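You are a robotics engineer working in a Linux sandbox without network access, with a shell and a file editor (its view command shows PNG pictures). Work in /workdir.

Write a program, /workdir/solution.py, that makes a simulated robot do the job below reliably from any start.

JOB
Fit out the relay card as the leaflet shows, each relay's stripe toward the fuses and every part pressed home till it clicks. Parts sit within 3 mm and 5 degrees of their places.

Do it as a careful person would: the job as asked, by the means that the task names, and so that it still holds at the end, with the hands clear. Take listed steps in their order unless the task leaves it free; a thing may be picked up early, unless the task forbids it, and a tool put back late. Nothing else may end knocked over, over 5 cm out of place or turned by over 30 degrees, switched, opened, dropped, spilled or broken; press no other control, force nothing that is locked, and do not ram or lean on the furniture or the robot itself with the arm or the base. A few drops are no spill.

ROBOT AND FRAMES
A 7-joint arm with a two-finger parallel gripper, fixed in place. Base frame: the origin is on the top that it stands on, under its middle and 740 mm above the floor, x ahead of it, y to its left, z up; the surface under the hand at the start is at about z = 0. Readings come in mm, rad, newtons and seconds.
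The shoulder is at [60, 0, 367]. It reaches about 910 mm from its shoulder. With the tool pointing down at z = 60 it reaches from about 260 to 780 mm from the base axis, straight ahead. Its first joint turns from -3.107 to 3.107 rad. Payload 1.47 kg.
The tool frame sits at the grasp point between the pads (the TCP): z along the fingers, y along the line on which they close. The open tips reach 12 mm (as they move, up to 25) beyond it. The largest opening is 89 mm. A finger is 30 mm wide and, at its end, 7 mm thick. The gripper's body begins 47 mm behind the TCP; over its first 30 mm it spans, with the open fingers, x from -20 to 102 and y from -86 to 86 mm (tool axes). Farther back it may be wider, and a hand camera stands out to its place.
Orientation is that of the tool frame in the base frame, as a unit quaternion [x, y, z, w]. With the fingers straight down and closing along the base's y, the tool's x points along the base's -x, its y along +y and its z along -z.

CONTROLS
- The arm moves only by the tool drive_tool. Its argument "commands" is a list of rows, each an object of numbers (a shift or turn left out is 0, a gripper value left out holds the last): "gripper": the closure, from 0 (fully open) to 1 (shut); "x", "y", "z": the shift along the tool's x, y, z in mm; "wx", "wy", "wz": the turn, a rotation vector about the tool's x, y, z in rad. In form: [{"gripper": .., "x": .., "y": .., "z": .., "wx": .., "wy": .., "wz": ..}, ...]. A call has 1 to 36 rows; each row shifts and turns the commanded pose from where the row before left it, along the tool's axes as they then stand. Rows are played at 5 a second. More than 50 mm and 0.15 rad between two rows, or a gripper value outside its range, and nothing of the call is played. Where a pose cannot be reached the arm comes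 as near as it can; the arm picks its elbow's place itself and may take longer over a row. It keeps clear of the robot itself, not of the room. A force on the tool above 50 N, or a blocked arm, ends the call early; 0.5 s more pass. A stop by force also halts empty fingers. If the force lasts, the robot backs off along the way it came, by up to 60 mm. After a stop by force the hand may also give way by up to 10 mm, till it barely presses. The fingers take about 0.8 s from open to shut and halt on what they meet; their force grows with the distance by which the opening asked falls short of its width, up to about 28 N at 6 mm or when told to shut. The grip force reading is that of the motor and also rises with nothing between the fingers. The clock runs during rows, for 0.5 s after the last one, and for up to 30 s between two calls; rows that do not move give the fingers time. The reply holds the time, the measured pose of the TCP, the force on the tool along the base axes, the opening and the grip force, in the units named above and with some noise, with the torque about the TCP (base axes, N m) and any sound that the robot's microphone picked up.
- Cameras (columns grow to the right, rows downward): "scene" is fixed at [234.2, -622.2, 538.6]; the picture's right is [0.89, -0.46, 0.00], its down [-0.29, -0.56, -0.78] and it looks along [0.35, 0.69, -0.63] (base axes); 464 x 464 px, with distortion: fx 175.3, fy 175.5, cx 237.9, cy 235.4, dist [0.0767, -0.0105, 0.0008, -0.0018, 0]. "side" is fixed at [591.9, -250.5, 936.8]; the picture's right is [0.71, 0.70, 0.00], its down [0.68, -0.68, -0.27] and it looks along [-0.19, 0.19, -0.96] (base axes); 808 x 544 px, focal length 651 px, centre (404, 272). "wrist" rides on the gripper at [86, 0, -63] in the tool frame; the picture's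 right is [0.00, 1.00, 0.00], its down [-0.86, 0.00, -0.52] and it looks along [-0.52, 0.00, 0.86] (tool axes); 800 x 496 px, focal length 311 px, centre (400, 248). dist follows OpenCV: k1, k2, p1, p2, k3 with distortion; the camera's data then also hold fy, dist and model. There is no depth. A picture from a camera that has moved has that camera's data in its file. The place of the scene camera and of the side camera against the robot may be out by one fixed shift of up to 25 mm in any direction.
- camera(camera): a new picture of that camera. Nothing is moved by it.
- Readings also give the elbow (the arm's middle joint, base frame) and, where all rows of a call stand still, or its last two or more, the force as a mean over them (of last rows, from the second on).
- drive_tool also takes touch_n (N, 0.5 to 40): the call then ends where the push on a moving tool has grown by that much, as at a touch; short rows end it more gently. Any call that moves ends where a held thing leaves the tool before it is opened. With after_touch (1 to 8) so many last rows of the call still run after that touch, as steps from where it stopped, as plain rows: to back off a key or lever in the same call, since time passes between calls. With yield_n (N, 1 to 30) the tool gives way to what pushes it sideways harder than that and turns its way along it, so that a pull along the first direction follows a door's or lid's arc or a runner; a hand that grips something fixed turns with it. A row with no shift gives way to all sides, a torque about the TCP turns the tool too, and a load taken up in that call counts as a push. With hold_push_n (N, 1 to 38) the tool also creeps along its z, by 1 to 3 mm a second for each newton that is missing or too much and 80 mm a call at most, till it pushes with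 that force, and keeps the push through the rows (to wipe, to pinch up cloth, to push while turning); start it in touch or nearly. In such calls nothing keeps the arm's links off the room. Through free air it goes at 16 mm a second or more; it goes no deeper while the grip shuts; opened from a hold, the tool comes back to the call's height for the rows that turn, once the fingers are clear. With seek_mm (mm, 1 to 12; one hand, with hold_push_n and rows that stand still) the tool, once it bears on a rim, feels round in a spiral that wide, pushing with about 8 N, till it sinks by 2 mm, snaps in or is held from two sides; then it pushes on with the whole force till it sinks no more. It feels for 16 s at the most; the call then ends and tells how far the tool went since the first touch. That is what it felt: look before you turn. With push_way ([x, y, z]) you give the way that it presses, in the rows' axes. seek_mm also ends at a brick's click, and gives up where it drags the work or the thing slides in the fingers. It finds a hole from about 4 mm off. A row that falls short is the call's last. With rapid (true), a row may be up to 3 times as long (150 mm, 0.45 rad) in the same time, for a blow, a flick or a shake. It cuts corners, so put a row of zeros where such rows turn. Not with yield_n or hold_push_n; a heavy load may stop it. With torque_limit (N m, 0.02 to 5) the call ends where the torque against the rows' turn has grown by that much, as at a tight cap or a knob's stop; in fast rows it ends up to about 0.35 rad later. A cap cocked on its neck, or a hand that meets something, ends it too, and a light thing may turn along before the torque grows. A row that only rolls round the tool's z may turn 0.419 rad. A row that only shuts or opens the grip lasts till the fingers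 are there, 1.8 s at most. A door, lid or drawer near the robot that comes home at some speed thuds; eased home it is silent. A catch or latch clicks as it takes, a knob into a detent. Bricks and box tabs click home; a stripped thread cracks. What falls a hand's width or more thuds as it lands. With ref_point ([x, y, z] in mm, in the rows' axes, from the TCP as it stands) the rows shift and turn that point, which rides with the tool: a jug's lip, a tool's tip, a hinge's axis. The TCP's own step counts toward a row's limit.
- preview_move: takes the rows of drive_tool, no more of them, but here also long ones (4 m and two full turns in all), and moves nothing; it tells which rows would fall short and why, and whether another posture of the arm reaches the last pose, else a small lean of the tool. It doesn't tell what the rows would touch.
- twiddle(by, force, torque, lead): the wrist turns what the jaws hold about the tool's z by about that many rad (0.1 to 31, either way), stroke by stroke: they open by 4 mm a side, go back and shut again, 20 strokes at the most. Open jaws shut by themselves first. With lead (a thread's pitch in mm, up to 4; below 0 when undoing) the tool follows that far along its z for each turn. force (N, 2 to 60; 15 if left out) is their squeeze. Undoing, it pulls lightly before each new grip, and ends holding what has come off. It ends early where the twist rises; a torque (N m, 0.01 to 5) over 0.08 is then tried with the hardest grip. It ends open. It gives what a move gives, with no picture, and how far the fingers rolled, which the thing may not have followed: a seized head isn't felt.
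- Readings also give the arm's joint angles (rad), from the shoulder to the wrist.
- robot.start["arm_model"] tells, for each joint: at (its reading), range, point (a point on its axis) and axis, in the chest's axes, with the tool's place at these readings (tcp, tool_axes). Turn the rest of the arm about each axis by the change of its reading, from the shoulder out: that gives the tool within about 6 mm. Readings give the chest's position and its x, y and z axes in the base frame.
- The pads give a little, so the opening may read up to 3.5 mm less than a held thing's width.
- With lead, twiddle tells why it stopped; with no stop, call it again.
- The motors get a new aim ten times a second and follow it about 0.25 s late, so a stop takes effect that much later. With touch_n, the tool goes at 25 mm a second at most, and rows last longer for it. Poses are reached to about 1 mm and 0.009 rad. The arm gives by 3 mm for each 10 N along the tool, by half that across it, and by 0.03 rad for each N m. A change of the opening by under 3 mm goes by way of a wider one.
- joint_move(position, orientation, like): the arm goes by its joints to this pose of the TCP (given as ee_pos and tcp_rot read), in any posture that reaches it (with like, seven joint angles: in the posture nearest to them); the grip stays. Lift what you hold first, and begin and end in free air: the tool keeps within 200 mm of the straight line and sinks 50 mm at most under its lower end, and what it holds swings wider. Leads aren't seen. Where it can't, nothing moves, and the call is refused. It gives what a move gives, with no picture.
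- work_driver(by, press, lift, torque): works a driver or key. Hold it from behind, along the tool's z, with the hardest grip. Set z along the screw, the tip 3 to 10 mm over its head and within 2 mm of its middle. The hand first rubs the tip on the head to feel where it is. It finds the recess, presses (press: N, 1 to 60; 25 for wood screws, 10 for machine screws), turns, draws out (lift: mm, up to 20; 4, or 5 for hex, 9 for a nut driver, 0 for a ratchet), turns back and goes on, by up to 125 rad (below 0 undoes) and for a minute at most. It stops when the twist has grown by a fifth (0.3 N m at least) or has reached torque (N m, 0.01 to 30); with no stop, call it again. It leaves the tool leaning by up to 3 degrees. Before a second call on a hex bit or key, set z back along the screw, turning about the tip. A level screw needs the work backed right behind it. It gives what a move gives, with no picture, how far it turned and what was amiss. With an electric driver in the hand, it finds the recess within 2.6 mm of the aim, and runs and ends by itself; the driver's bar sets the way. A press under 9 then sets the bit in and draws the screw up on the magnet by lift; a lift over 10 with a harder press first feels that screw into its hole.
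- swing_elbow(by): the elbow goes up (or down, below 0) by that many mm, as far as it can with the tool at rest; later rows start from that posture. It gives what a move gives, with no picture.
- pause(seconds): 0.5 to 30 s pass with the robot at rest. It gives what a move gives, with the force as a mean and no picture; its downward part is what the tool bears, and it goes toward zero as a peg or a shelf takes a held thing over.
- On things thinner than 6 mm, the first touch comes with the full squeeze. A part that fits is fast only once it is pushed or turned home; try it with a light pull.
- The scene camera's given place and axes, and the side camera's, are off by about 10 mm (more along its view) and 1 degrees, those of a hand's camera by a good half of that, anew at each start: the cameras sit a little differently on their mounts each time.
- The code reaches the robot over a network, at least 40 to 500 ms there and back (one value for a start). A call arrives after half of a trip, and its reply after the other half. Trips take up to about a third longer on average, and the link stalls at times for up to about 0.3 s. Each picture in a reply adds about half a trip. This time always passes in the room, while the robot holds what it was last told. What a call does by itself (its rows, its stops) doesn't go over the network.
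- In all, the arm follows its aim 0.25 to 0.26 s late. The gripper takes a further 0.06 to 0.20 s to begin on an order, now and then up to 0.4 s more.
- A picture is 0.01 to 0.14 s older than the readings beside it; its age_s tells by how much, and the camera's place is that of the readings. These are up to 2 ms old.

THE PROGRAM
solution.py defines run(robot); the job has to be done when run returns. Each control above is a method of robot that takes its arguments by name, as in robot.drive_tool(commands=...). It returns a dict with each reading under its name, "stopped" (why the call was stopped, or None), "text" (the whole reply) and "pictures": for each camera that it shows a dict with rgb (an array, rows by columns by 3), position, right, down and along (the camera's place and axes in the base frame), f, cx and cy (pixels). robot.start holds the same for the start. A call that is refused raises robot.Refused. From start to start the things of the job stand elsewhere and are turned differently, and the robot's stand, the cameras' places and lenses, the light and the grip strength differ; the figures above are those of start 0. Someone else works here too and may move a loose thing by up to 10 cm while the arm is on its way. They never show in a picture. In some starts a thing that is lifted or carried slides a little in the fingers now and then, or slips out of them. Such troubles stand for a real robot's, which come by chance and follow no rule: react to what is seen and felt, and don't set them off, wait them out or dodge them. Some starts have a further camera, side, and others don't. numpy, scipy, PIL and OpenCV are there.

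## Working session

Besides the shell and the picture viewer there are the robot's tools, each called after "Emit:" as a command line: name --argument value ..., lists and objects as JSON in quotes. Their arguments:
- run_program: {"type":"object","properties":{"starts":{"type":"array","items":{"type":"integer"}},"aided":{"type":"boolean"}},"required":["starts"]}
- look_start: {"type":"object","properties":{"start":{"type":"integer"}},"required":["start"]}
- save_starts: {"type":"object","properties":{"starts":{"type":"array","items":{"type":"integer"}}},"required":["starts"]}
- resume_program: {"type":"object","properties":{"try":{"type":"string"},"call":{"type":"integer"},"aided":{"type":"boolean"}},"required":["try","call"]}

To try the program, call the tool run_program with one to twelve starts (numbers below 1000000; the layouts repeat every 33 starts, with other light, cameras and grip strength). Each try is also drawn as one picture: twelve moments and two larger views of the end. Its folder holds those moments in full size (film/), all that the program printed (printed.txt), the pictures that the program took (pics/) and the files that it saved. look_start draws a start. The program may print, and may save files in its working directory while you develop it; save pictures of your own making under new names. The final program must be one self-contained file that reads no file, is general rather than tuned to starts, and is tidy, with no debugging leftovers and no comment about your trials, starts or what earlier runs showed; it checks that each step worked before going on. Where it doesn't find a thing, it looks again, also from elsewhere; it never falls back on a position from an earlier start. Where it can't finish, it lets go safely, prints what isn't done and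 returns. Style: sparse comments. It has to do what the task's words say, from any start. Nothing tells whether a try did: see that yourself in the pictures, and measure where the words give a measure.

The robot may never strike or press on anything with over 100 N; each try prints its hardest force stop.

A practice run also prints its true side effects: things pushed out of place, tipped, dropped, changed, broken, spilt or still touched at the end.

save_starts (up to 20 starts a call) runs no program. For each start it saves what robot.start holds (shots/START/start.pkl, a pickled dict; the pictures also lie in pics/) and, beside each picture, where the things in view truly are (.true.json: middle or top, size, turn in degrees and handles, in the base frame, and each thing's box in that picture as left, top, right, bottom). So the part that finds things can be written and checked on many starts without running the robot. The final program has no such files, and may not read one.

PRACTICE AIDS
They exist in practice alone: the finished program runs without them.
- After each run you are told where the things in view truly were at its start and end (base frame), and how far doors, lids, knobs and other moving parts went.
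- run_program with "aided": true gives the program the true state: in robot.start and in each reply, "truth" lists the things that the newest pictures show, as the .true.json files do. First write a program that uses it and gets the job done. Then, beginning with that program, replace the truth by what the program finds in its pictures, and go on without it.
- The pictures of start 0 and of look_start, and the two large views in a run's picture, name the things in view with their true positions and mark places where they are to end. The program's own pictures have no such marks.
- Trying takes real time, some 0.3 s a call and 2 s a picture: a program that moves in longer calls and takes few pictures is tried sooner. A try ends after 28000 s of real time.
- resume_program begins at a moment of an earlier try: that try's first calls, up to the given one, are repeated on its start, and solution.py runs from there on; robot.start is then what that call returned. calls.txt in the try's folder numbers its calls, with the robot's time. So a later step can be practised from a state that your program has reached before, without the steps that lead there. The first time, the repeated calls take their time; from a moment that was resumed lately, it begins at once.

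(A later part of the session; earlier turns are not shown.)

```bash
cd /workdir/dev; cat src/c_arm.py
```

```text
# ---------------------------------------------------------------- the arm

OPEN = 88.7
SAFE = 105
BASE = [(frame(), [box((-175, 141), (-132, 217), (66, 101)), box((-140, 100), (-95, 180), (0, 70)),
                   block(60, 0, 140, 140, (100, 440)), block(-110, 173, 110, 110, (100, 1200))])]


def reach(gap):
    """How far the finger tips stand beyond the TCP."""
    return np.sqrt(55 ** 2 - (gap / 2 - 8.5) ** 2) - 30


def fingers(gap, shut=None):
    """The fingers' boxes in the tool frame, with the room they sweep as they shut."""
    shut = gap if shut is None else shut
    tip, back = max(reach(gap), reach(shut)), min(reach(gap), reach(shut))
    steps = ((7, back - 7, tip), (13, back - 24, tip - 6.5), (22, back - 42, tip - 23), (34, back - 72, tip - 40))
    return [box(15, (s * gap / 2, s * (gap / 2 + t)), (a, b)) for s in (-1, 1) for t, a, b in steps]


def palm(gap):
    wide = max(56, gap / 2 + 42)
    return [box(21, wide, (-80, -45)), box(39, wide, (-160, -76)), box((-60, 0), 40, (-160, -84)),
            box((20, 103), 27, (-115, -46))]


class Kinematics:
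    LINKS = np.array([110, 75, 65, 65, 65, 75, 50, 50, 50])

    def __init__(self, start):
        model = start['arm_model']
        chest = frame(np.array(start['chest axes']).T, start['chest position'])
        self.rest = np.array(model['at'])
        self.low, self.high = np.array(model['range']).T + [[.1], [-.1]]
        self.high[3] -= .15
        self.point = carry(chest, np.array(model['point']))
        self.axis = unit(np.array(model['axis']) @ chest[:3, :3].T)
        self.tool = chest @ frame(Rot.from_matrix(np.array(model['tool_axes']).T).as_matrix(), model['tcp'])

    def forward(self, q):
        """Tool poses, joint points and Jacobians for rows of joint angles."""
        R, t, points, axes = np.tile(EYE, (len(q), 1, 1)), np.zeros((len(q), 3)), [], []
        for p, a, d in zip(self.point, self.axis, (q - self.rest).T[..., None, None]):
            points.append(R @ p + t)
            axes.append(R @ a)
            K = np.cross(EYE, a)
            R = R @ (EYE + np.sin(d) * K + (1 - np.cos(d)) * (K @ K))
            t = points[-1] - R @ p
        T, points, axes = frame(R, t) @ self.tool, np.stack(points, 1), np.stack(axes, 1)
        J = np.concatenate([np.cross(axes, T[:, None, :3, 3] - points) / 300, axes], 2)
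        return T, points, J.swapaxes(1, 2)

    def follow(self, goals, q, rounds=12, relax=0):
        """Joint angles near q that reach the goals, and whether they do so away from singular postures."""
        for i in range(rounds + 1):
            T, _, J = self.forward(q)
            miss = np.hstack([(goals - T)[:, :3, 3] / 300, rotvec(goals @ inv(T))])
            JJ = J @ J.swapaxes(1, 2)
            if i == rounds:
                return q, (norm(miss) < .004) & (np.linalg.eigvalsh(JJ)[:, 0] > .06 ** 2)
            drift = np.zeros_like(q)
            if i < relax:
                drift = .3 * (np.clip(q, self.low + .3, self.high - .3) - q)
                drift[:, 2] -= .25 * q[:, 2]
            rest = miss[..., None] - J @ drift[..., None]
            step = drift + (J.swapaxes(1, 2) @ np.linalg.solve(JJ + 2e-3 * np.eye(6), rest))[..., 0]
            q = np.clip(q + step / np.maximum(1, 2 * np.abs(step).max(1, keepdims=True)), self.low, self.high)

    def room(self, q, solids):
        """Gap between the arm's links and the solids."""
        T, P, _ = self.forward(q)
        balls = [P[:, 3] + s * (P[:, 5] - P[:, 3]) for s in np.linspace(0, 1, 6)]
        balls += [at(T, -d * Z) for d in (170, 210, 255)]
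        gaps = distance(np.stack(balls, 1), solids) - self.LINKS
        return gaps[:, 1:].min(1)

    def rises(self, T, q):
        """Whether the tool can go straight up from T, in a posture near q."""
        return self.follow(shifted(T, Z * [[0], [45], [90]]), np.tile(q, (3, 1)))[1].all()

    def solve(self, goals, solids):
        """The most natural posture for each goal and its cost, which is infinite out of reach."""
        wrists = grid([-1.2, 1.2], [.9], [-2.1, 0, 2.1])
        n, goals = len(wrists), np.repeat(goals, len(wrists), 0)
        centre = at(goals, -200 * Z) - self.point[0]
        q = np.zeros((len(goals), 7))
        q[:, 0], q[:, 1], q[:, 3] = np.arctan2(centre[:, 1], centre[:, 0]), .3, 2
        q[:, 4:] = np.tile(wrists, (len(goals) // n, 1))
        q, ok = self.follow(goals, q, 28, 20)
        cramped = np.maximum(0, .35 - np.minimum(q - self.low, self.high - q)).sum(1)
        cost = 1.5 * np.abs(q[:, 2]) + .3 * np.abs(q[:, 4]) + 6 * cramped + 2 * np.maximum(0, 1 - q[:, 3])
        cost = np.where(ok & (self.room(q, solids) > 5), cost, np.inf).reshape(-1, n)
        return q.reshape(-1, n, 7)[np.arange(len(cost)), cost.argmin(1)], cost.min(1)


class Arm:
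    """Moves the tool and keeps track of the commanded pose, on which the rows of drive_tool build."""

    def __init__(self, robot):
        self.robot, self.now = robot, robot.start
        self.kin = Kinematics(robot.start)
        self.aim = self.pose
        self.load = []
        self.clicked = False

    @property
    def pose(self):
        return frame(Rot.from_quat(self.now['tcp_rot']).as_matrix(), self.now['ee_pos'])

    @property
    def q(self):
        return np.array(self.now['joint angles'])

    @property
    def gap(self):
        return self.now['finger_gap']

    @property
    def force(self):
        return np.array(self.now.get('mean force', self.now['contact_force']))

    @property
    def miss(self):
        return at(self.pose, 30 * Z) - at(self.aim, 30 * Z)

    @property
    def boxes(self):
        return fingers(self.gap) + palm(self.gap) + self.load

    def listen(self, reply):
        self.clicked |= any(sound in str(reply.get('heard')) for sound in ('snap', 'click'))

    def call(self, name, **args):
        try:
            self.now = getattr(self.robot, name)(**args)
        except self.robot.Refused as why:
            raise Unreachable(f'a move was refused: {why}') from None
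        self.listen(self.now)
        return self.now['stopped']

    def check(self, stopped):
        if self.load and self.gap < 4:
            raise Trouble('it has slipped out of the fingers')
        if stopped:
            raise Trouble(stopped)

    def line(self, goal, step=40., gap=None, still=0, **guard):
        """Goes straight to the goal; returns why it stopped short, if it did."""
        start = self.aim
        shift, turn = (goal - start)[:3, 3], rotvec(inv(start) @ goal)
        n = int(np.ceil(max(norm(shift) / step, norm(turn) / .14, 1)))
        rows = [dict(zip(('x', 'y', 'z', 'wx', 'wy', 'wz'), map(float, np.r_[shift @ R, turn] / n)))
                for R in start[:3, :3] @ rot(np.arange(n)[:, None] / n * turn)]
        if gap is not None:
            rows[0]['gripper'] = float(np.clip(1 - gap / OPEN, 0, 1))
        rows += [{'x': 0.}] * still
        for i in range(0, len(rows), 36):
            stopped = self.call('drive_tool', commands=rows[i:i + 36], **guard)
            if stopped:
                self.aim = self.pose
                if "row's line" in stopped:
                    done = np.clip((self.aim - start)[:3, 3] @ shift / (shift @ shift + 1e-9), 0, 1)
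                    self.aim = frame(start[:3, :3] @ rot(done * turn), start[:3, 3] + done * shift)
                return stopped
        self.aim = goal
        return None

    def must(self, goal, step=40., **how):
        self.check(self.line(goal, step, **how))

    def trim(self):
        """Allows for the lasting share of what the finger tips miss, in the moves to come."""
        self.aim = shifted(self.aim, .6 * self.miss)

    def settle(self, goal, step=4., **guard):
        """Goes to a goal close by as exactly as the arm can."""
        for _ in range(3):
            self.trim()
            self.must(goal, step, still=1, **guard)
            if norm(self.miss[:2]) < .9:
                return

    def grip(self, gap):
        return self.line(self.aim, gap=gap, still=4)

    def raised(self, T, height=SAFE):
        return shifted(T, Z * max(0, height - carry(T, corners(self.boxes))[:, 2].min()))

    def rise(self):
        for _ in range(2):
            if self.raised(self.aim, SAFE - 3)[2, 3] > self.aim[2, 3]:
                self.line(self.raised(self.aim), 25)

    def route(self, start, end, solids):
        """Joint waypoints from start to end that keep clear of the solids."""
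        def gaps(q):
            return np.minimum(clearance(self.kin.forward(q)[0], self.boxes, solids, 25.), self.kin.room(q, solids))

        need = min(20, gaps(np.array([start, end])).min() - 1.5)
        rng = np.random.default_rng(0)
        middle = (start + end) / 2
        vias = middle + rng.normal(size=(400, 7)) * [.3, .5, .2, .4, .4, .4, .5] * rng.random((400, 1)) * 2.5
        vias = np.clip(np.vstack([middle, vias[np.argsort(norm(vias - middle))]]), self.kin.low, self.kin.high)
        for via in [middle] + list(vias[gaps(vias) > need]):
            if gaps(np.vstack([np.linspace(start, via, 25), np.linspace(via, end, 25)])).min() > need:
                way = []
                for a, b in [(start, end)] if via is middle else [(start, via), (via, end)]:
                    n = int(np.ceil((np.abs(b - a) / [.9, 1, 1, 1.2, 1.8, 1.8, 3]).max() + 1e-6))
                    way += list(np.linspace(a, b, n + 1)[1:])
                return way
        raise Unreachable('there is no free way')

    def swing(self, q, T=None, halvings=4):
        """Goes to the posture by the joints; what the robot refuses as a whole, it may do in halves."""
        T = self.kin.forward(q[None])[0][0] if T is None else T
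        try:
            stopped = self.call('joint_move', position=T[:3, 3].tolist(), like=q.tolist(),
                                orientation=Rot.from_matrix(T[:3, :3]).as_quat().tolist())
        except Unreachable:
            if not halvings:
                raise
            self.swing((self.q + q) / 2, None, halvings - 1)
            return self.swing(q, T, halvings - 1)
        self.aim = self.pose if stopped else T
        self.check(stopped)

    def travel(self, goal, q, solids):
        """Lifts the hand over the work, swings it across and lowers it to the goal."""
        self.rise()
        top = self.raised(goal)
        q = self.kin.follow(top[None], q[None])[0][0]
        for via in self.route(self.q, q, solids + [(frame(), [box(2000, 2000, (-50, 62))])])[:-1]:
            self.swing(via)
        self.swing(q, top)
        self.must(goal, 20, still=1)
```

```bash
cd /workdir/dev; cat src/d_see.py
```

```text
# ---------------------------------------------------------------- seeing

# Hue, its tolerance and the least saturation of the coloured parts.
HUES = {'orange': (23, 11, .55), 'blue': (224, 13, .42), 'red': (358, 13, .25), 'yellow': (48, 9, .45),
        'green': (134, 20, .28)}


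def sample(image, uv, how=cv2.INTER_LINEAR):
    """The image at the pixel positions; zero outside it."""
    n = uv[..., 0].size
    spots = np.zeros((2, n // 512 + 1, 512), np.float32)
    spots.reshape(2, -1)[:, :n] = np.moveaxis(uv, -1, 0).reshape(2, n).clip(-9, 9999)
    values = cv2.remap(image, *spots, how).reshape((-1,) + image.shape[2:])
    return values[:n].reshape(uv.shape[:-1] + image.shape[2:])


def permille(image):
    return (1000 * image).astype(np.int16)


def blur(image, sigma):
    return cv2.GaussianBlur(image.astype(np.float32), (0, 0), sigma)


def whiteness(rgb):
    """The colour cast, from the brighter and paler pixels."""
    px = rgb[::4, ::4].reshape(-1, 3) + 1.
    px = px[(px.min(1) >= np.percentile(px.min(1), 60)) & (px.max(1) <= max(250, np.percentile(px.max(1), 80)))]
    return np.median(px / px.mean(1, keepdims=True), 0)


class View:
    """A picture with its camera, and the hand's pose and opening if the camera rides on it."""

    def __init__(self, picture, white=None):
        self.white = whiteness(picture['rgb']) if white is None else white
        self.rgb = blur(picture['rgb'] / self.white, .6)
        axes = Rot.from_matrix(np.array([picture['right'], picture['down'], picture['along']]).T).as_matrix()
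        self.pose = frame(axes, picture['position'])
        self.f = np.array([picture['f'], picture.get('fy', picture['f'])])
        self.centre = np.array([picture['cx'], picture['cy']]) - .5
        self.bend = picture.get('dist', (0, 0))[:2]
        self.hand, self.blinds, self.edges, self.painted = None, [], {}, {}

    @property
    def eye(self):
        return self.pose[:3, 3]

    def project(self, P):
        Q = carry(inv(self.pose), P)
        u = Q[..., :2] / np.maximum(Q[..., 2:], 1e-3)
        if any(self.bend):
            r = np.minimum((u * u).sum(-1, keepdims=True), 4)
            u = u * (1 + self.bend[0] * r + self.bend[1] * r * r)
        return u * self.f + self.centre

    def shows(self, P, solids=(), border=5):
        uv = self.project(P)
        inside = ((uv > border) & (uv < np.array(self.rgb.shape[1::-1]) - 1 - border)).all(-1)
        return inside & ~hidden(P, self.eye, self.blinds + list(solids))

    def free(self, solids):
        """A mask of the pixels in which neither the fingers nor the solids hide the table."""
        h, w = self.rgb.shape[:2]
        uv = grid(np.arange(2, h, 5), np.arange(2, w, 5))[:, ::-1]
        rays = np.c_[(uv - self.centre) / self.f, np.ones(len(uv))] @ self.pose[:3, :3].T
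        ground = self.eye + rays * (10 - self.eye[2]) / np.minimum(rays[:, 2:], -.05)
        free = ~hidden(ground, self.eye, self.blinds + solids).reshape(len(range(2, h, 5)), -1)
        return cv2.erode(cv2.resize(free.astype(np.float32), (w, h)), np.ones((5, 5)))

    def lines(self, sigma):
        """Thin edges as vectors of twice their direction, spread out by sigma; in thousandths."""
        if not self.edges:
            tone = np.sqrt(self.rgb + 4)
            gx, gy = (cv2.Sobel(tone, cv2.CV_32F, *d, scale=1 / 8) for d in ((1, 0), (0, 1)))
            cos, sin = sum(cv2.split(gx * gx - gy * gy)), 2 * sum(cv2.split(gx * gy))
            size, way = np.sqrt(np.hypot(cos, sin)), np.arctan2(sin, cos) / 2
            thin = cv2.Canny(permille(size * np.cos(way)), permille(size * np.sin(way)), 60, 110, L2gradient=True) > 0
            scale = thin * np.minimum(size / .35, 1) / (size * size + 1e-9)
            self.edges[0] = permille(np.dstack([cos * scale, sin * scale]))
        if sigma not in self.edges:
            self.edges[sigma] = (blur(self.edges[0], sigma) * 2.5 * sigma).astype(np.int16)
        return self.edges[sigma]

    def paints(self, colour):
        """How far each pixel looks like the part's body, a dark mark or metal, from -1000 to 1000."""
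        tone = HUES.get(colour)
        if tone not in self.painted:
            hue, full, value = cv2.split(cv2.cvtColor(self.rgb, cv2.COLOR_RGB2HSV))
            rich = full * value / (value + 8)
            pale = np.minimum((.17 - rich) * 14, self.odd * 1.3 - .3)
            if tone:
                middle, wide, least = tone
                body = np.minimum(3 - 3 * np.abs((hue - middle + 180) % 360 - 180) / wide, (rich - least) * 10)
            else:
                body = np.minimum(pale, (value - 35) / 15)
            around = cv2.dilate(blur(value, 1.5), np.ones((9, 9)))
            dark = np.minimum((.6 - value / (around + 1)) * 6, (110 - value) / 20)
            brass = np.minimum(3 - np.abs(hue - 42) / 5, (rich - .45) * 8)
            self.painted = {tone: permille(np.dstack([body, dark, np.maximum(brass, pale)]).clip(-1, 1))}
        return self.painted[tone]

    def odd(self):
        """How far each pixel differs from its surroundings, from 0 to 1."""
        small = np.clip(self.rgb[::4, ::4], 0, 255).astype(np.uint8)
        ground = cv2.resize(cv2.medianBlur(small, 27), self.rgb.shape[1::-1]).astype(np.float32)
        return np.minimum(np.sqrt(sum(cv2.split(np.log((self.rgb + 10) / (ground + 10)) ** 2))) / .3, 1)


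def rate(shape, poses, views, sigma, colour=None, solids=None):
    """How well each pose explains the views' edges and colours; about 1 for each when it does fully."""
    total, own, batch = np.zeros(len(poses)), [(frame(), shape.boxes)], 20000 // len(shape.edge)
    if len(poses) > batch:
        return np.concatenate([rate(shape, poses[i:i + batch], views, sigma, colour, solids)
                               for i in range(0, len(poses), batch)])
    for v in views:
        eye = at(inv(poses), v.eye)
        P, shown = shape.outline(eye)
        if solids is not None:
            shown &= ~hidden(P, eye[:, None], own) & v.shows(carry(poses, P), solids)
        uv = v.project(carry(poses, P))
        x, y = np.moveaxis(v.project(carry(poses, P + shape.along)) - uv, -1, 0)
        cos, sin = np.moveaxis(sample(v.lines(sigma), uv), -1, 0) / 1000
        square = x * x + y * y + 1e-12
        match, weight = (cos * (y * y - x * x) - 2 * sin * x * y) / square, shown * np.sqrt(square) * shape.length
        total += (weight * np.minimum(match, 1)).sum(1) / (weight.sum(1) + 20)
        if colour:
            weight, P = shape.area * np.maximum(0, facing(shape.skin, shape.normal, eye)), carry(poses, shape.skin)
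            if solids is not None:
                weight *= ~hidden(shape.skin, eye[:, None], own) & v.shows(P, solids)
            match = sample(v.paints(colour), v.project(P))[:, np.arange(len(shape.paint)), shape.paint] / 1000
            total += (weight * match) @ np.where(shape.paint == DARK, 3, 1) / (shape.area.sum() / 4)
    return total / max(len(views), 1)


def climb(poses, score, spread, rounds=8, tries=16, shrink=.78):
    """Improves each pose by random steps; returns the poses, best first, with their scores."""
    rng, n = np.random.default_rng(1), len(poses)
    for i in range(rounds):
        steps = rng.normal(size=(n, tries, 6)) * spread * shrink ** i * (rng.random((n, tries, 6)) < .6)
        steps[:, 0] = 0
        trial = nudged(poses[:, None], steps)
        scores = score(trial.reshape(-1, 4, 4)).reshape(n, tries)
        poses = trial[np.arange(n), scores.argmax(1)]
    order = np.argsort(-scores.max(1))
    return poses[order], scores.max(1)[order]


def measure(shape, T, view, radius, shown):
    """Finds the shape's edges in the view, to a fraction of a pixel.

    Returns the edge points, the gradient of their miss in space, the miss in pixels and a weight.
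    """
    P, front = shape.outline(at(inv(T), view.eye))
    P, along = carry(T, P)[shown & front], shape.along[shown & front] @ T[:3, :3].T
    uv = view.project(P)
    way = unit(view.project(P + along) - uv)
    normal, s = way[:, ::-1] * [-1, 1], np.arange(-radius - 1, radius + 1.01, .5)
    across = uv[:, None] + normal[:, None] * s[:, None]
    profile = sum(sample(view.rgb, across + k * way[:, None], cv2.INTER_CUBIC) for k in (-1.3, 0, 1.3)) / 3
    slope, s = norm(profile[:, 2:] - profile[:, :-2]), s[2:-2]
    a, b, c = slope[:, :-2], slope[:, 1:-1], slope[:, 2:]
    merit = ((b >= a) & (b > c) & (b > 3)) * np.minimum(b, 35) * np.exp(-(s / radius) ** 2)
    best = np.arange(len(P)), merit.argmax(1)
    miss = (s + .25 * (a - c) / np.minimum(a - 2 * b + c, -1e-6))[best]
    depth = (P - view.eye) @ view.pose[:3, 2]
    pull = np.c_[normal * view.f, -(normal * (uv - view.centre)).sum(1)] @ view.pose[:3, :3].T / depth[:, None]
    return P, pull, miss, (merit[best] > 0) * np.minimum(b[best] / 15, 1)


def in_sight(shape, T, view, solids):
    return view.shows(carry(T, shape.edge), list(solids) + [(T, shape.boxes)])


def refine(shape, T, views, solids=(), radii=(4, 3, 2, 2, 1.5, 1.5), slack=(9, 9, 9, .3, .3, .3), axes=EYE):
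    """Fits the pose to the edges; slack is how far it may well be from T, along and about the axes."""
    shown, first = [in_sight(shape, T, v, solids) for v in views], T
    turn = np.kron(np.eye(2), axes)
    prior = turn @ np.diag(np.array(slack, float) ** -2) @ turn.T
    for radius in radii:
        found = [measure(shape, T, v, radius, s) for v, s in zip(views, shown)]
        P, pull, miss, weight = map(np.concatenate, zip(*found))
        J = np.c_[pull, np.cross(P - T[:3, 3], pull)]
        gone, step = np.r_[(T - first)[:3, 3], rotvec(T @ inv(first))], np.zeros(6)
        for _ in range(4):
            A = J.T * weight / (1 + ((miss - J @ step) * 4 / radius) ** 2)
            step = np.linalg.solve(A @ J + prior, A @ miss - prior @ gone)
        T = nudged(T, step)
    return T


def agreement(shape, T, views, solids):
    """The share of the shape's edges in sight that the views show just where they should be."""
    found = [measure(shape, T, v, 2, in_sight(shape, T, v, solids))[2:] for v in views]
    miss, weight = map(np.concatenate, zip(*found))
    return np.exp(-2 * miss ** 2) @ weight / (len(miss) + 10 * len(views))


def likeness(kind, colour, T, views, solids):
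    """How much the views look like the part in this pose: about 1 if it is there, under 0.7 if it isn't."""
    return agreement(kind.shape, T, views, solids) + rate(kind.shape, T[None], views, 1., colour, solids)[0] / 3


def search(kind, colour, guess, views, solids, spread=3., known=None):
    """The pose of a part near the guessed place, its likeness, and that of the best different pose."""
    rng, n = np.random.default_rng(2), 1500
    rests = rot([0 * Z, X * np.pi / 2, Y * np.pi / 2])[rng.integers(3, size=n)]
    tilts = rng.normal(size=(n, 3)) * [1, 1, 0] * rng.choice([0, 0, .2, .6], (n, 1))
    tries = frame(rot(tilts) @ rot(rng.random((n, 1)) * np.pi * Z) @ rests, guess + rng.normal(size=(n, 3)) * spread)
    grain = min(3., round(3 * views[0].f[0] / norm(views[0].eye - guess)) / 2 + .5)
    tries = tries[np.argsort(-rate(kind.rough, tries, views, grain, colour))[:20]]
    tries = climb(tries, lambda T: rate(kind.rough, T, views, grain, colour), [2.5] * 3 + [.2] * 3, 6, 12)[0]
    tries = climb(tries[:8], lambda T: rate(kind.rough, T, views, 1.2, colour), [1] * 3 + [.08] * 3, 5, 12)[0]
    bodies = []
    for T in tries:
        if len(bodies) < 3 and all(mismatch(T @ kind.turns[:, None] @ kind.alike, B).min() > 4 for B in bodies):
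            bodies.append(T)
    solids = nearby(solids, guess)
    tries = np.concatenate([T @ kind.alike for T in bodies] + ([] if known is None else [known[None]]))
    tries = tries[np.argsort(-rate(kind.shape, tries, views, 1.5, colour, solids))[:5]]
    tries = np.array([refine(kind.shape, T, views, solids, (3, 2, 2, 1.5, 1.5)) for T in tries])
    scores = judge(kind, colour, tries, views, solids)
    best = tries[scores.argmax()]
    return best, scores.max(), scores[mismatch(tries[:, None] @ kind.turns, best).min(1) > 8].max(initial=0)


def judge(kind, colour, poses, views, solids):
    """The likeness of each pose, less a share if the part would hover or be sunk in something."""
    gap = clearance(poses, kind.boxes, solids)
    plugged = (poses[:, 2, 2] > .98) & (poses[:, 2, 3] > 42)
    gap = np.where(plugged, np.maximum(gap, clearance(poses, kind.boxes[:1], solids, 0.)), gap)
    unlikely = np.maximum(0, np.maximum(-gap - 1.5, gap / 2 - 1)) / 15
    return [likeness(kind, colour, T, views, solids) for T in poses] - unlikely


def mismatch(A, B):
    """How far apart two poses of a part are, a turn counted at 15 mm from its middle."""
    return norm((A - B)[..., :3, 3]) + 15 * norm(rotvec(A @ inv(B)))


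def nearest(views, place):
    return sorted((v for v in views if v.shows(place[None], BASE, 20)[0]), key=lambda v: norm(v.eye - place))[:3]


def nearby(solids, place, within=70):
    """Those boxes of the solids that come near the place."""
    kept = [(T, [b for b in boxes if distance(place, [(T, [b])]) < within]) for T, boxes in solids]
    return [s for s in kept if s[1]]


def sight(card, view, solids):
    """The card's pose as one view has it, sought widely around the given one."""
    steps = grid(*[np.arange(-24, 25, 6)] * 2, np.arange(-36, 37, 12), [-.035, 0, .035])
    tries = nudged(card, np.c_[steps[:, :3] @ view.pose[:3, :3].T, steps[:, 3:] * Z])
    tries = tries[np.argsort(-rate(ROUGH_CARD, tries, [view], 3.))[:12]]
    tries = climb(tries, lambda T: rate(ROUGH_CARD, T, [view], 2.), [3, 3, 5, .02, .02, .02], 6)[0][:4]
    tries = np.array([refine(CARD, T, [view], solids) for T in tries])
    return tries[rate(CARD, tries, [view], 1.).argmax()]


def calibrate(card, mount, views, solids):
    """The card's pose and the camera's true mount, from views in which the hand is turned differently."""
    marks = corners(CARD.boxes[:3])
    seen = [carry(inv(v.pose) @ sight(card, v, solids), marks) for v in views]

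    def apart(x):
        return np.ravel([carry(v.hand @ mount @ nudged(frame(), x[6:]), s) - carry(nudged(card, x[:6]), marks)
                         for v, s in zip(views, seen)])

    x = np.zeros(12)
    for loss in 'soft_l1', 'cauchy':
        x = least_squares(apart, x, loss=loss, x_scale=[50, 50, 50, 1, 1, 1] * 2).x
    card, mount = flat(*nudged(card, x[:6])[:3, 3], rotvec(nudged(card, x[:6]))[2]), mount @ nudged(frame(), x[6:])
    damping = np.diag([1, 1, 1, 1e12, 1e12, 1] + [1] * 6) * .01
    for radius in 4, 3, 2, 2, 1.5, 1.5, 1.5:
        rows = []
        for v in views:
            v.pose = v.hand @ mount
            P, pull, miss, weight = measure(CARD, card, v, radius, in_sight(CARD, card, v, solids))
            R = v.pose[:3, :3]
            rows.append(np.c_[pull, np.cross(P - card[:3, 3], pull), -pull @ R, -np.cross(P - v.eye, pull) @ R, miss, weight])
        rows = np.vstack(rows)
        J, miss, weight, step = rows[:, :12], rows[:, 12], rows[:, 13], np.zeros(12)
        for _ in range(4):
            A = J.T * weight / (1 + ((miss - J @ step) * 4 / radius) ** 2)
            step = np.linalg.solve(A @ J + damping, A @ miss)
        card, mount = nudged(card, step[:6]), mount @ nudged(frame(), step[6:])
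    for v in views:
        v.pose = v.hand @ mount
    return card, mount


def find_leaflet(card, views):
    """The leaflet's pose, by its ruled lines and its four lower pictures, or None."""
    x, y = grid(np.arange(-100, 101, 4), np.arange(170, 240, 4)).T
    tries = card @ flat(x, y, 0, 0) @ SLOPE
    tries = tries[np.argsort(-rate(LEAFLET, tries, views, 3.))[:8]]
    best = climb(tries, lambda T: rate(LEAFLET, T, views, 1.5), [3, 3, 0, 0, 0, .02])[0][0]
    tries = best @ flat(np.arange(-200, 201, 100), 0, 0, 0)
    P, green, seen = carry(tries, grid(np.arange(-185, 186, 10), [0], [55, 65, 75, 85])), 0, .1
    for v in views:
        shown, (r, g, b) = v.shows(P, BASE), np.moveaxis(sample(v.rgb, v.project(P)), -1, 0)
        green, seen = green + shown * (g > 1.1 * np.maximum(r, b)), seen + shown
    shares = (green / seen).mean(1)
    return tries[shares.argmax()] if shares.max() > .3 else None


def spot(colour, views, places, solids, most, alone=False):
    """The likeliest of the places [heights, rows, columns, 3] for a part of this colour, best first.

    With alone, the colour counts only where it stands out from its surroundings.
    """
    votes, weights = 0, .4
    for v in views:
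        free = v.free(solids)
        like = np.maximum(v.paints(colour)[..., 0], 0) / np.float32(1000) * (v.odd if alone else 1)
        if colour not in HUES:
            lines = v.lines(0) * free[..., None] / 1000
            like = np.minimum(like * 2, 1) * np.minimum((blur(norm(lines), 4) - norm(blur(lines, 4))) / .07, 1)
        seen = np.array([blur(sample(np.dstack([like * free, free]), v.project(layer)), 1.6) for layer in places])
        votes, weights = votes + seen[..., 0], weights + seen[..., 1]
    votes, found = votes / weights, []
    while len(found) < most and votes.max() > .1:
        found.append(places[np.unravel_index(votes.argmax(), votes.shape)])
        votes[norm((places - found[-1])[..., :2]) < 26] = 0
    return found


def find_board(views):
    """Where the blue board with the card on it lies, roughly, and how well that fits (up to 1)."""
    cell, n = 6, 400
    ground = (grid(np.arange(n), np.arange(n), [n / 2 + 2]) - n / 2) * cell
    blue = 0
    for v in views:
        r, g, b = np.log(v.rgb + 8).transpose(2, 0, 1)
        score = np.where(b - g > .36, -1, np.clip(np.minimum((b - r - .17) * 10, (b - g + .02) * 20), -1, 1))
        blue = blue + sample(score.astype(np.float32), v.project(ground)).reshape(n, n) / len(views)
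    spots = (grid(np.arange(141), np.arange(141), [70]) - 70) * cell
    best = None, -1
    for yaw in np.radians(np.arange(0, 360, 3)):
        x, y, _ = (spots @ rot(yaw * Z)).T
        mask = np.where((abs(x) < 312) & (abs(y - 35) < 132), 1., -1. * (abs(x) < 350) * (abs(y - 35) < 170))
        mask[(abs(x) < 113) & (abs(y) < 68)] = -1.5
        fit = cv2.matchTemplate(blue, (mask / np.abs(mask).sum()).reshape(141, 141).astype(np.float32), cv2.TM_CCORR)
        i, j = np.unravel_index(fit.argmax(), fit.shape)
        if fit[i, j] > best[1]:
            best = flat((i + 70 - n / 2) * cell, (j + 70 - n / 2) * cell, 0, yaw), fit[i, j]
    return best


def in_hand(kind, colour, grip, views):
    """The grip as views in the tool frame show it, or None if the part isn't held like that at all."""
    steps = grid(np.arange(-7.5, 8, 1.5), [0], np.arange(-4.5, 15, 1.5), [0], np.arange(-.6, .61, .1), [0])
    tries, doubt = nudged(grip, steps), norm(steps[:, :3]) / 100 + .3 * norm(steps[:, 3:])
    best = np.argsort(doubt - rate(kind.rough, tries, views[-1:], 2.5, colour))[:80]
    best = best[np.argsort(doubt[best] - rate(kind.shape, tries[best], views, 1.5, colour, []))[:6]]
    fits = [refine(kind.shape, grip, views, [], (3, 2, 1.5), (.15, .2, .15, .005, .01, .005))]
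    fits += [refine(kind.shape, T, views, [], (3, 2, 2, 1.5, 1.5), (2, .2, 2, .005, .1, .005))
             for T in [grip, *tries[best]]]
    scores = np.array([agreement(kind.shape, T, views, []) - mismatch(T, grip) / 120 for T in fits])
    scores[0] += .05
    return fits[scores.argmax()] if scores.max() > .25 else None
```

```bash
cd /workdir/dev; cat src/e_plan.py
```

```text
# ---------------------------------------------------------------- the scene and the choice of grips

# A grip is the part's pose in the tool frame.
Plan = collections.namedtuple('Plan', 'cost grip width gap way q')
FACES = frame(rot(np.array([0 * Z, Y, -Y, X, -X, 2 * X]) * np.pi / 2))
# How unwelcome it is to leave a part upright, on each of its sides, or on its head.
RESTS = {RELAY: (0, 6, 6, 6, 6, 12), FUSE: (99, 0, 0, 8, 8, 10), SHORT: (0, 3, 3, 5, 5, 12), LONG: (0, 3, 3, 7, 7, 12)}


class Part:
    def __init__(self, name, kind, colour, x, y):
        self.name, self.kind, self.colour = name, kind, colour
        self.seat = flat(x, y, SOCKETS[kind][2] + kind.half[2], 0)
        self.pose, self.doubted, self.blanks, self.tried = None, None, [], []
        self.sure = self.fell = self.clicked = self.home = False
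        self.moves = self.presses = 0


def lean(hands):
    return np.arccos(np.clip(-hands[..., 2, 2], -1, 1))


@functools.cache
def holds(kind, axis):
    """Grips flush with the part's x or y faces: their width, the grips, what each costs, and its family."""
    width, (wide, high) = 2 * kind.half[axis], kind.half[[1 - axis, 2]]
    x, z = grid(np.arange(-24, 25, 4), reach(width) + np.arange(-14, 18, .7)).T
    face = grid(np.linspace(-1, 1, 25)[1::2] * wide, [0], np.linspace(-1, 1, 25)[1::2] * high)
    found = []
    for step in range(48):
        grips = frame(rot((step / 24 + 1) * np.pi * Y), np.c_[x, 0 * x, z])
        P = carry(grips, face)
        touch = np.clip(np.minimum(15 - np.abs(P[..., 0]), reach(width) - P[..., 2]) + .5, 0, 1)
        area = touch.mean(1) * 4 * wide * high
        middle = touch @ face / (touch.sum(1, keepdims=True) + 1e-6)
        cost = 90 / (area + 1e-6) + np.abs(middle[:, 0]) / 5 + np.abs(middle[:, 2] - high / 4) / 10 + np.abs(x) / 60
        keep = area > 28
        found += [(grips[keep] @ flat(0, 0, 0, (k - axis) * np.pi / 2), cost[keep], np.full(keep.sum(), 4 * step + k))
                  for k in (1, 3)]
    return width, *map(np.concatenate, zip(*found))


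def pinches(kind, pose):
    """Like holds, but level grips from any side, on corners or skewed faces: good enough to shift the part."""
    P, found = np.vstack([kind.shape.skin[::3], kind.shape.edge]) @ pose[:3, :3].T, []
    x, height = grid(np.arange(-28, 29, 2), P[:, 2].min() + np.array([1.2, 2, 4, 8, 14])).T
    for family, (yaw, tilt) in enumerate(grid(np.arange(36) * np.pi / 18, np.radians(np.arange(-60, 61, 10)))):
        R = rot(yaw * Z) @ rot((np.pi + tilt) * Y)
        Q, tip = P @ R, (height - x * R[2, 0] + 15 * abs(R[2, 0])) / R[2, 2]
        inset = np.minimum(15 - np.abs(Q[:, 0] - x[:, None]), tip[:, None] - Q[:, 2])
        sides = []
        for y in Q[:, 1], -Q[:, 1]:
            inner, level, outer = (np.where(inset > margin, y, -99).max(1) for margin in (2, 0, -2))
            touch = (inset > 0) & (y > level[:, None] - .8)
            sides.append((level, (outer - inner) / 4, touch @ Q / (touch.sum(1, keepdims=True) + 1e-6)))
        level, slope, contact = map(np.array, zip(*sides))
        width = level.sum(0)
        askew = np.maximum(slope.max(0), norm((contact[0] - contact[1])[:, ::2]) / np.maximum(width, 1))
        cost = 4 + 8 * askew + norm(contact.mean(0)[:, ::2]) / 5 + 15 / (1 + (inset > 0).mean(1) * 50)
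        for k in np.flatnonzero((askew < .36) & (width > 7)):
            hand = frame(R, pose[:3, 3] + R @ [x[k], (level[0, k] - level[1, k]) / 2, tip[k] - reach(width[k])])
            found.append((np.ceil(width[k] / 2) * 2, inv(hand) @ pose, cost[k], family))
    widths, *columns = map(np.array, zip(*found)) if found else [[]]
    return [(width, *(column[widths == width] for column in columns)) for width in np.unique(widths)]


def resting(kind):
    """The part's poses as it lies at the origin on each of its faces."""
    return shifted(FACES, -Z * carry(FACES, corners(kind.boxes))[..., 2].min(1, keepdims=True))


def ranked(cost):
    """The indices of the finite costs, cheapest first."""
    return np.argsort(cost)[:np.isfinite(cost).sum()]


class Scene:
    """What is known to stand where."""

    def __init__(self, kin, card, doubt=80):
        self.kin, self.card, self.board, self.doubt = kin, card, card, doubt
        self.leaflet = None
        self.parts = [Part(*step) for step in STEPS]

    def loose(self):
        return [p for p in self.parts if not p.home]

    def move_card(self, card):
        self.card = card
        for p in self.parts:
            if p.home:
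                p.pose = card @ p.seat

    def misfit(self, part):
        return mismatch(part.pose @ part.kind.turns, self.card @ part.seat).min()

    def plugged(self, part):
        """Whether the part stands with its legs in its socket."""
        local = inv(self.card @ part.seat) @ part.pose @ part.kind.turns
        return (norm(at(local, -part.kind.half * Z)[0, :2]) < 2.5 and local[0, 2, 3] < part.kind.legs - 2
                and norm(rotvec(local)).min() < .2)

    def ground(self):
        return [(self.board, [box(2000, 2000, (-50, 0)), BOARD.boxes[0]])]

    def tall(self):
        """The robot's stand, the wall with its shelf, and the leaflet or the room in which it may be."""
        d = self.doubt
        room = [box(2000, (410 - d, 900), (0, 2000)), box(2000, (150 - d, 900), (680, 2000))]
        leaflet = self.leaflet, [box(213, (-2, 200), (0, 306))]
        if self.leaflet is None:
            leaflet = self.board @ flat(0, 193 - d, 0, 0) @ SLOPE, [box(310 + d, (0, 200), (0, 315))]
        return BASE + [(self.board, room), leaflet]

    def things(self, *but, card=True):
        return (self.tall() + [(self.board, BOARD.boxes[1:])] + [(self.card, CARD.boxes)] * card
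                + [(p.pose, p.kind.boxes) for p in self.parts if p.pose is not None and p not in but])

    def solids(self, *but):
        return self.ground() + self.things(*but)

    def tightness(self, hands, width, gap, things, least):
        """What it costs to bring the hand so near to things; infinite where it might touch them."""
        cost = np.where(lean(hands) < 1.2, 0, np.inf)
        tips = fingers(gap, width)
        for boxes, solids, need, scale, weight in ((tips, self.ground(), least, .5, .3), (tips, things, least, 2, 2.5),
                                                   (palm(gap), self.ground() + things, 4, 4, 2)):
            i = np.flatnonzero(np.isfinite(cost))
            spare = clearance(hands[i], boxes, solids, need + 3 * scale) - need
            cost[i] += np.where(spare < 0, np.inf, weight * (np.exp(-spare / scale) - .05))
        return cost

    def landings(self, kind, grips, width):
        """For each grip and each face, the part's pose lying on it at the origin, and what that costs."""
        hands = resting(kind) @ inv(grips)[:, None]
        drop = np.maximum(0, np.maximum(*(need - carry(hands, corners(boxes))[..., 2].min(-1) for boxes, need in
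                                          ((fingers(width + 10, width), .8), (palm(width + 10), 8)))))
        cost = RESTS[kind] + 2 * lean(hands) ** 2 + 3 * np.minimum(drop, 2) + drop / 2
        return shifted(resting(kind), drop[..., None] * Z), np.where(lean(hands) < 1.15, cost, np.inf)

    def way_out(self, part, grip, gap, things):
        """A direction in which the open hand can come and the part can leave, if there is one."""
        hand, steps = part.pose @ inv(grip), np.array([[4], [10], [18], [28], [38], [50]])
        boxes = fingers(gap) + palm(gap)
        rub = min(clearance(part.pose[None], part.kind.boxes, things)[0], 1) - 1.5
        for way in unit(Z - hand[2, 1] * hand[:3, 1]), -hand[:3, 2]:
            path = shifted(hand, np.vstack([steps * way, 50 * way + 2 * steps * Z]))
            if (clearance(path, boxes, things).min() > .8 and way[2] > .3
                    and clearance(path @ grip, part.kind.boxes, things).min() > rub):
                return way
        return None

    def options(self, part, pose, direct, around, rough=False):
        """The best grips of all families, in batches of costs, grips, widths and openings, cheaper ones first."""
        kind, found = part.kind, []
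        for width, grips, cost, family in pinches(kind, pose) if rough else (holds(kind, 0), holds(kind, 1)):
            hands = pose @ inv(grips)
            cost = cost + .7 * lean(hands) ** 2 + direct * 2.5 * lean(grips) ** 2
            for tried in part.tried:
                cost += 3 * np.exp(-(norm((hands - tried)[:, :3, 3]) / 12) ** 2 - (norm(rotvec(hands @ inv(tried))) / .35) ** 2)
            i = np.flatnonzero((lean(hands) < 1.2) & (lean(grips) < (1.1 if direct else 4)))
            i = i[clearance(hands[i], fingers(width + 6, width)[::4], self.ground(), 2.) >= 1]
            i = i[np.argsort(cost[i])]
            i = np.r_[i[:1500], i[1500::len(i) // 3000 + 1]]
            picks = np.array([self.tightness(hands[i], width, width + extra, around, 1) + charge
                              for extra, charge in ((14, 0), (6, 1.2))])
            free = np.isfinite(picks.min(0))
            i, picks, gaps = i[free], picks.min(0)[free], width + np.array([14, 6])[picks.argmin(0)[free]]
            for goal in self.card @ part.seat @ kind.turns if direct else [None]:
                total = cost[i] + picks + (self.tightness(goal @ inv(grips[i]), width, width + 9, self.things(part), 2.5)
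                                           if direct else self.landings(kind, grips[i], width)[1].min(1))
                best = ranked(total)[np.unique(family[i][ranked(total)], return_index=True)[1]]
                found += [(total[k], grips[i[k]], width, gaps[k], goal) for k in best]
        found.sort(key=lambda option: option[0])
        for first in range(0, len(found), 60):
            cost, grips, widths, gaps, goals = map(np.array, zip(*found[first:first + 60]))
            yield cost + (.6 * self.kin.solve(goals @ inv(grips), self.solids())[1] if direct else 0), grips, widths, gaps

    def plan(self, part, direct, rough=False):
        """The best way to pick the part up: to go straight into its socket, or else to be set down better."""
        things = nearby(self.things(part), part.pose[:3, 3], 260)
        for cost, grips, widths, gaps in self.options(part, part.pose, direct, things, rough):
            hands = part.pose @ inv(grips)
            q, effort = self.kin.solve(hands, self.solids())
            cost = cost + .6 * effort
            for k in ranked(cost):
                way = self.way_out(part, grips[k], gaps[k], things)
                if way is not None and self.kin.rises(shifted(hands[k], 50 * way), q[k]):
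                    return Plan(cost[k], grips[k], widths[k], gaps[k], way, q[k])
        return None

    def seating(self, part, grip, width):
        """The way round in which the held part goes in best, and the arm's posture for it."""
        seats = part.seat @ part.kind.turns
        hands = self.card @ seats @ inv(grip)
        q, effort = self.kin.solve(hands, self.solids())
        for k in ranked(.6 * effort + self.tightness(hands, width, width + 9, self.things(), 1))[:1]:
            return seats[k], q[k]
        raise Trouble('it cannot go in as it is held')

    def free_spots(self, part):
        """A few open spots on the board, and what each costs."""
        spots = carry(self.board, grid(np.arange(-290, 291, 20), np.arange(-75, 146, 20), [9]))
        room, chosen = distance(spots, self.things(part)), []
        cost = (np.abs(norm(spots[:, :2]) - 450) / 80 + 6 * np.exp(-room / 25) + np.where(room < 36, np.inf, 0)
                + 6 * np.exp(-distance(spots + 100 * Z, self.tall()) / 60))
        for k in ranked(cost):
            if len(chosen) < 5 and all(norm(spots[k] - spots[j]) > 80 for j in chosen):
                chosen.append(k)
        return spots[chosen], cost[chosen]

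    def places(self, part, grip, width):
        """Poses in which to set the held part down for a good next grip, best first, with the arm's posture."""
        (spots, charges), things = self.free_spots(part), self.things(part)
        stands = np.concatenate([flat(*spot, np.arange(12) * np.pi / 6) for spot in spots])
        rests, costs = (a[0] for a in self.landings(part.kind, grip[None], width))
        for face in ranked(costs):
            poses, settled = stands @ rests[face], stands @ resting(part.kind)[face]
            q, effort = self.kin.solve(poses @ inv(grip), self.solids())
            later = np.full(len(poses), 14.)
            for cost, grips, widths, _ in itertools.islice(self.options(part, settled[0], True, []), 1):
                for k in ranked(cost)[:10]:
                    hands = settled @ inv(grips[k])
                    later = np.minimum(later, cost[k] + .6 * self.kin.solve(hands, self.solids())[1]
                                       + self.tightness(hands, widths[k], widths[k] + 20, things, .5))
            cost = np.repeat(charges, 12) / 2 + effort / 3 + later
            used = set()
            for k in ranked(cost + self.tightness(poses @ inv(grip), width, width + 10, things, .3)):
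                if k // 12 not in used and self.kin.rises(poses[k] @ inv(grip), q[k]):
                    used.add(k // 12)
                    yield poses[k], q[k]
```

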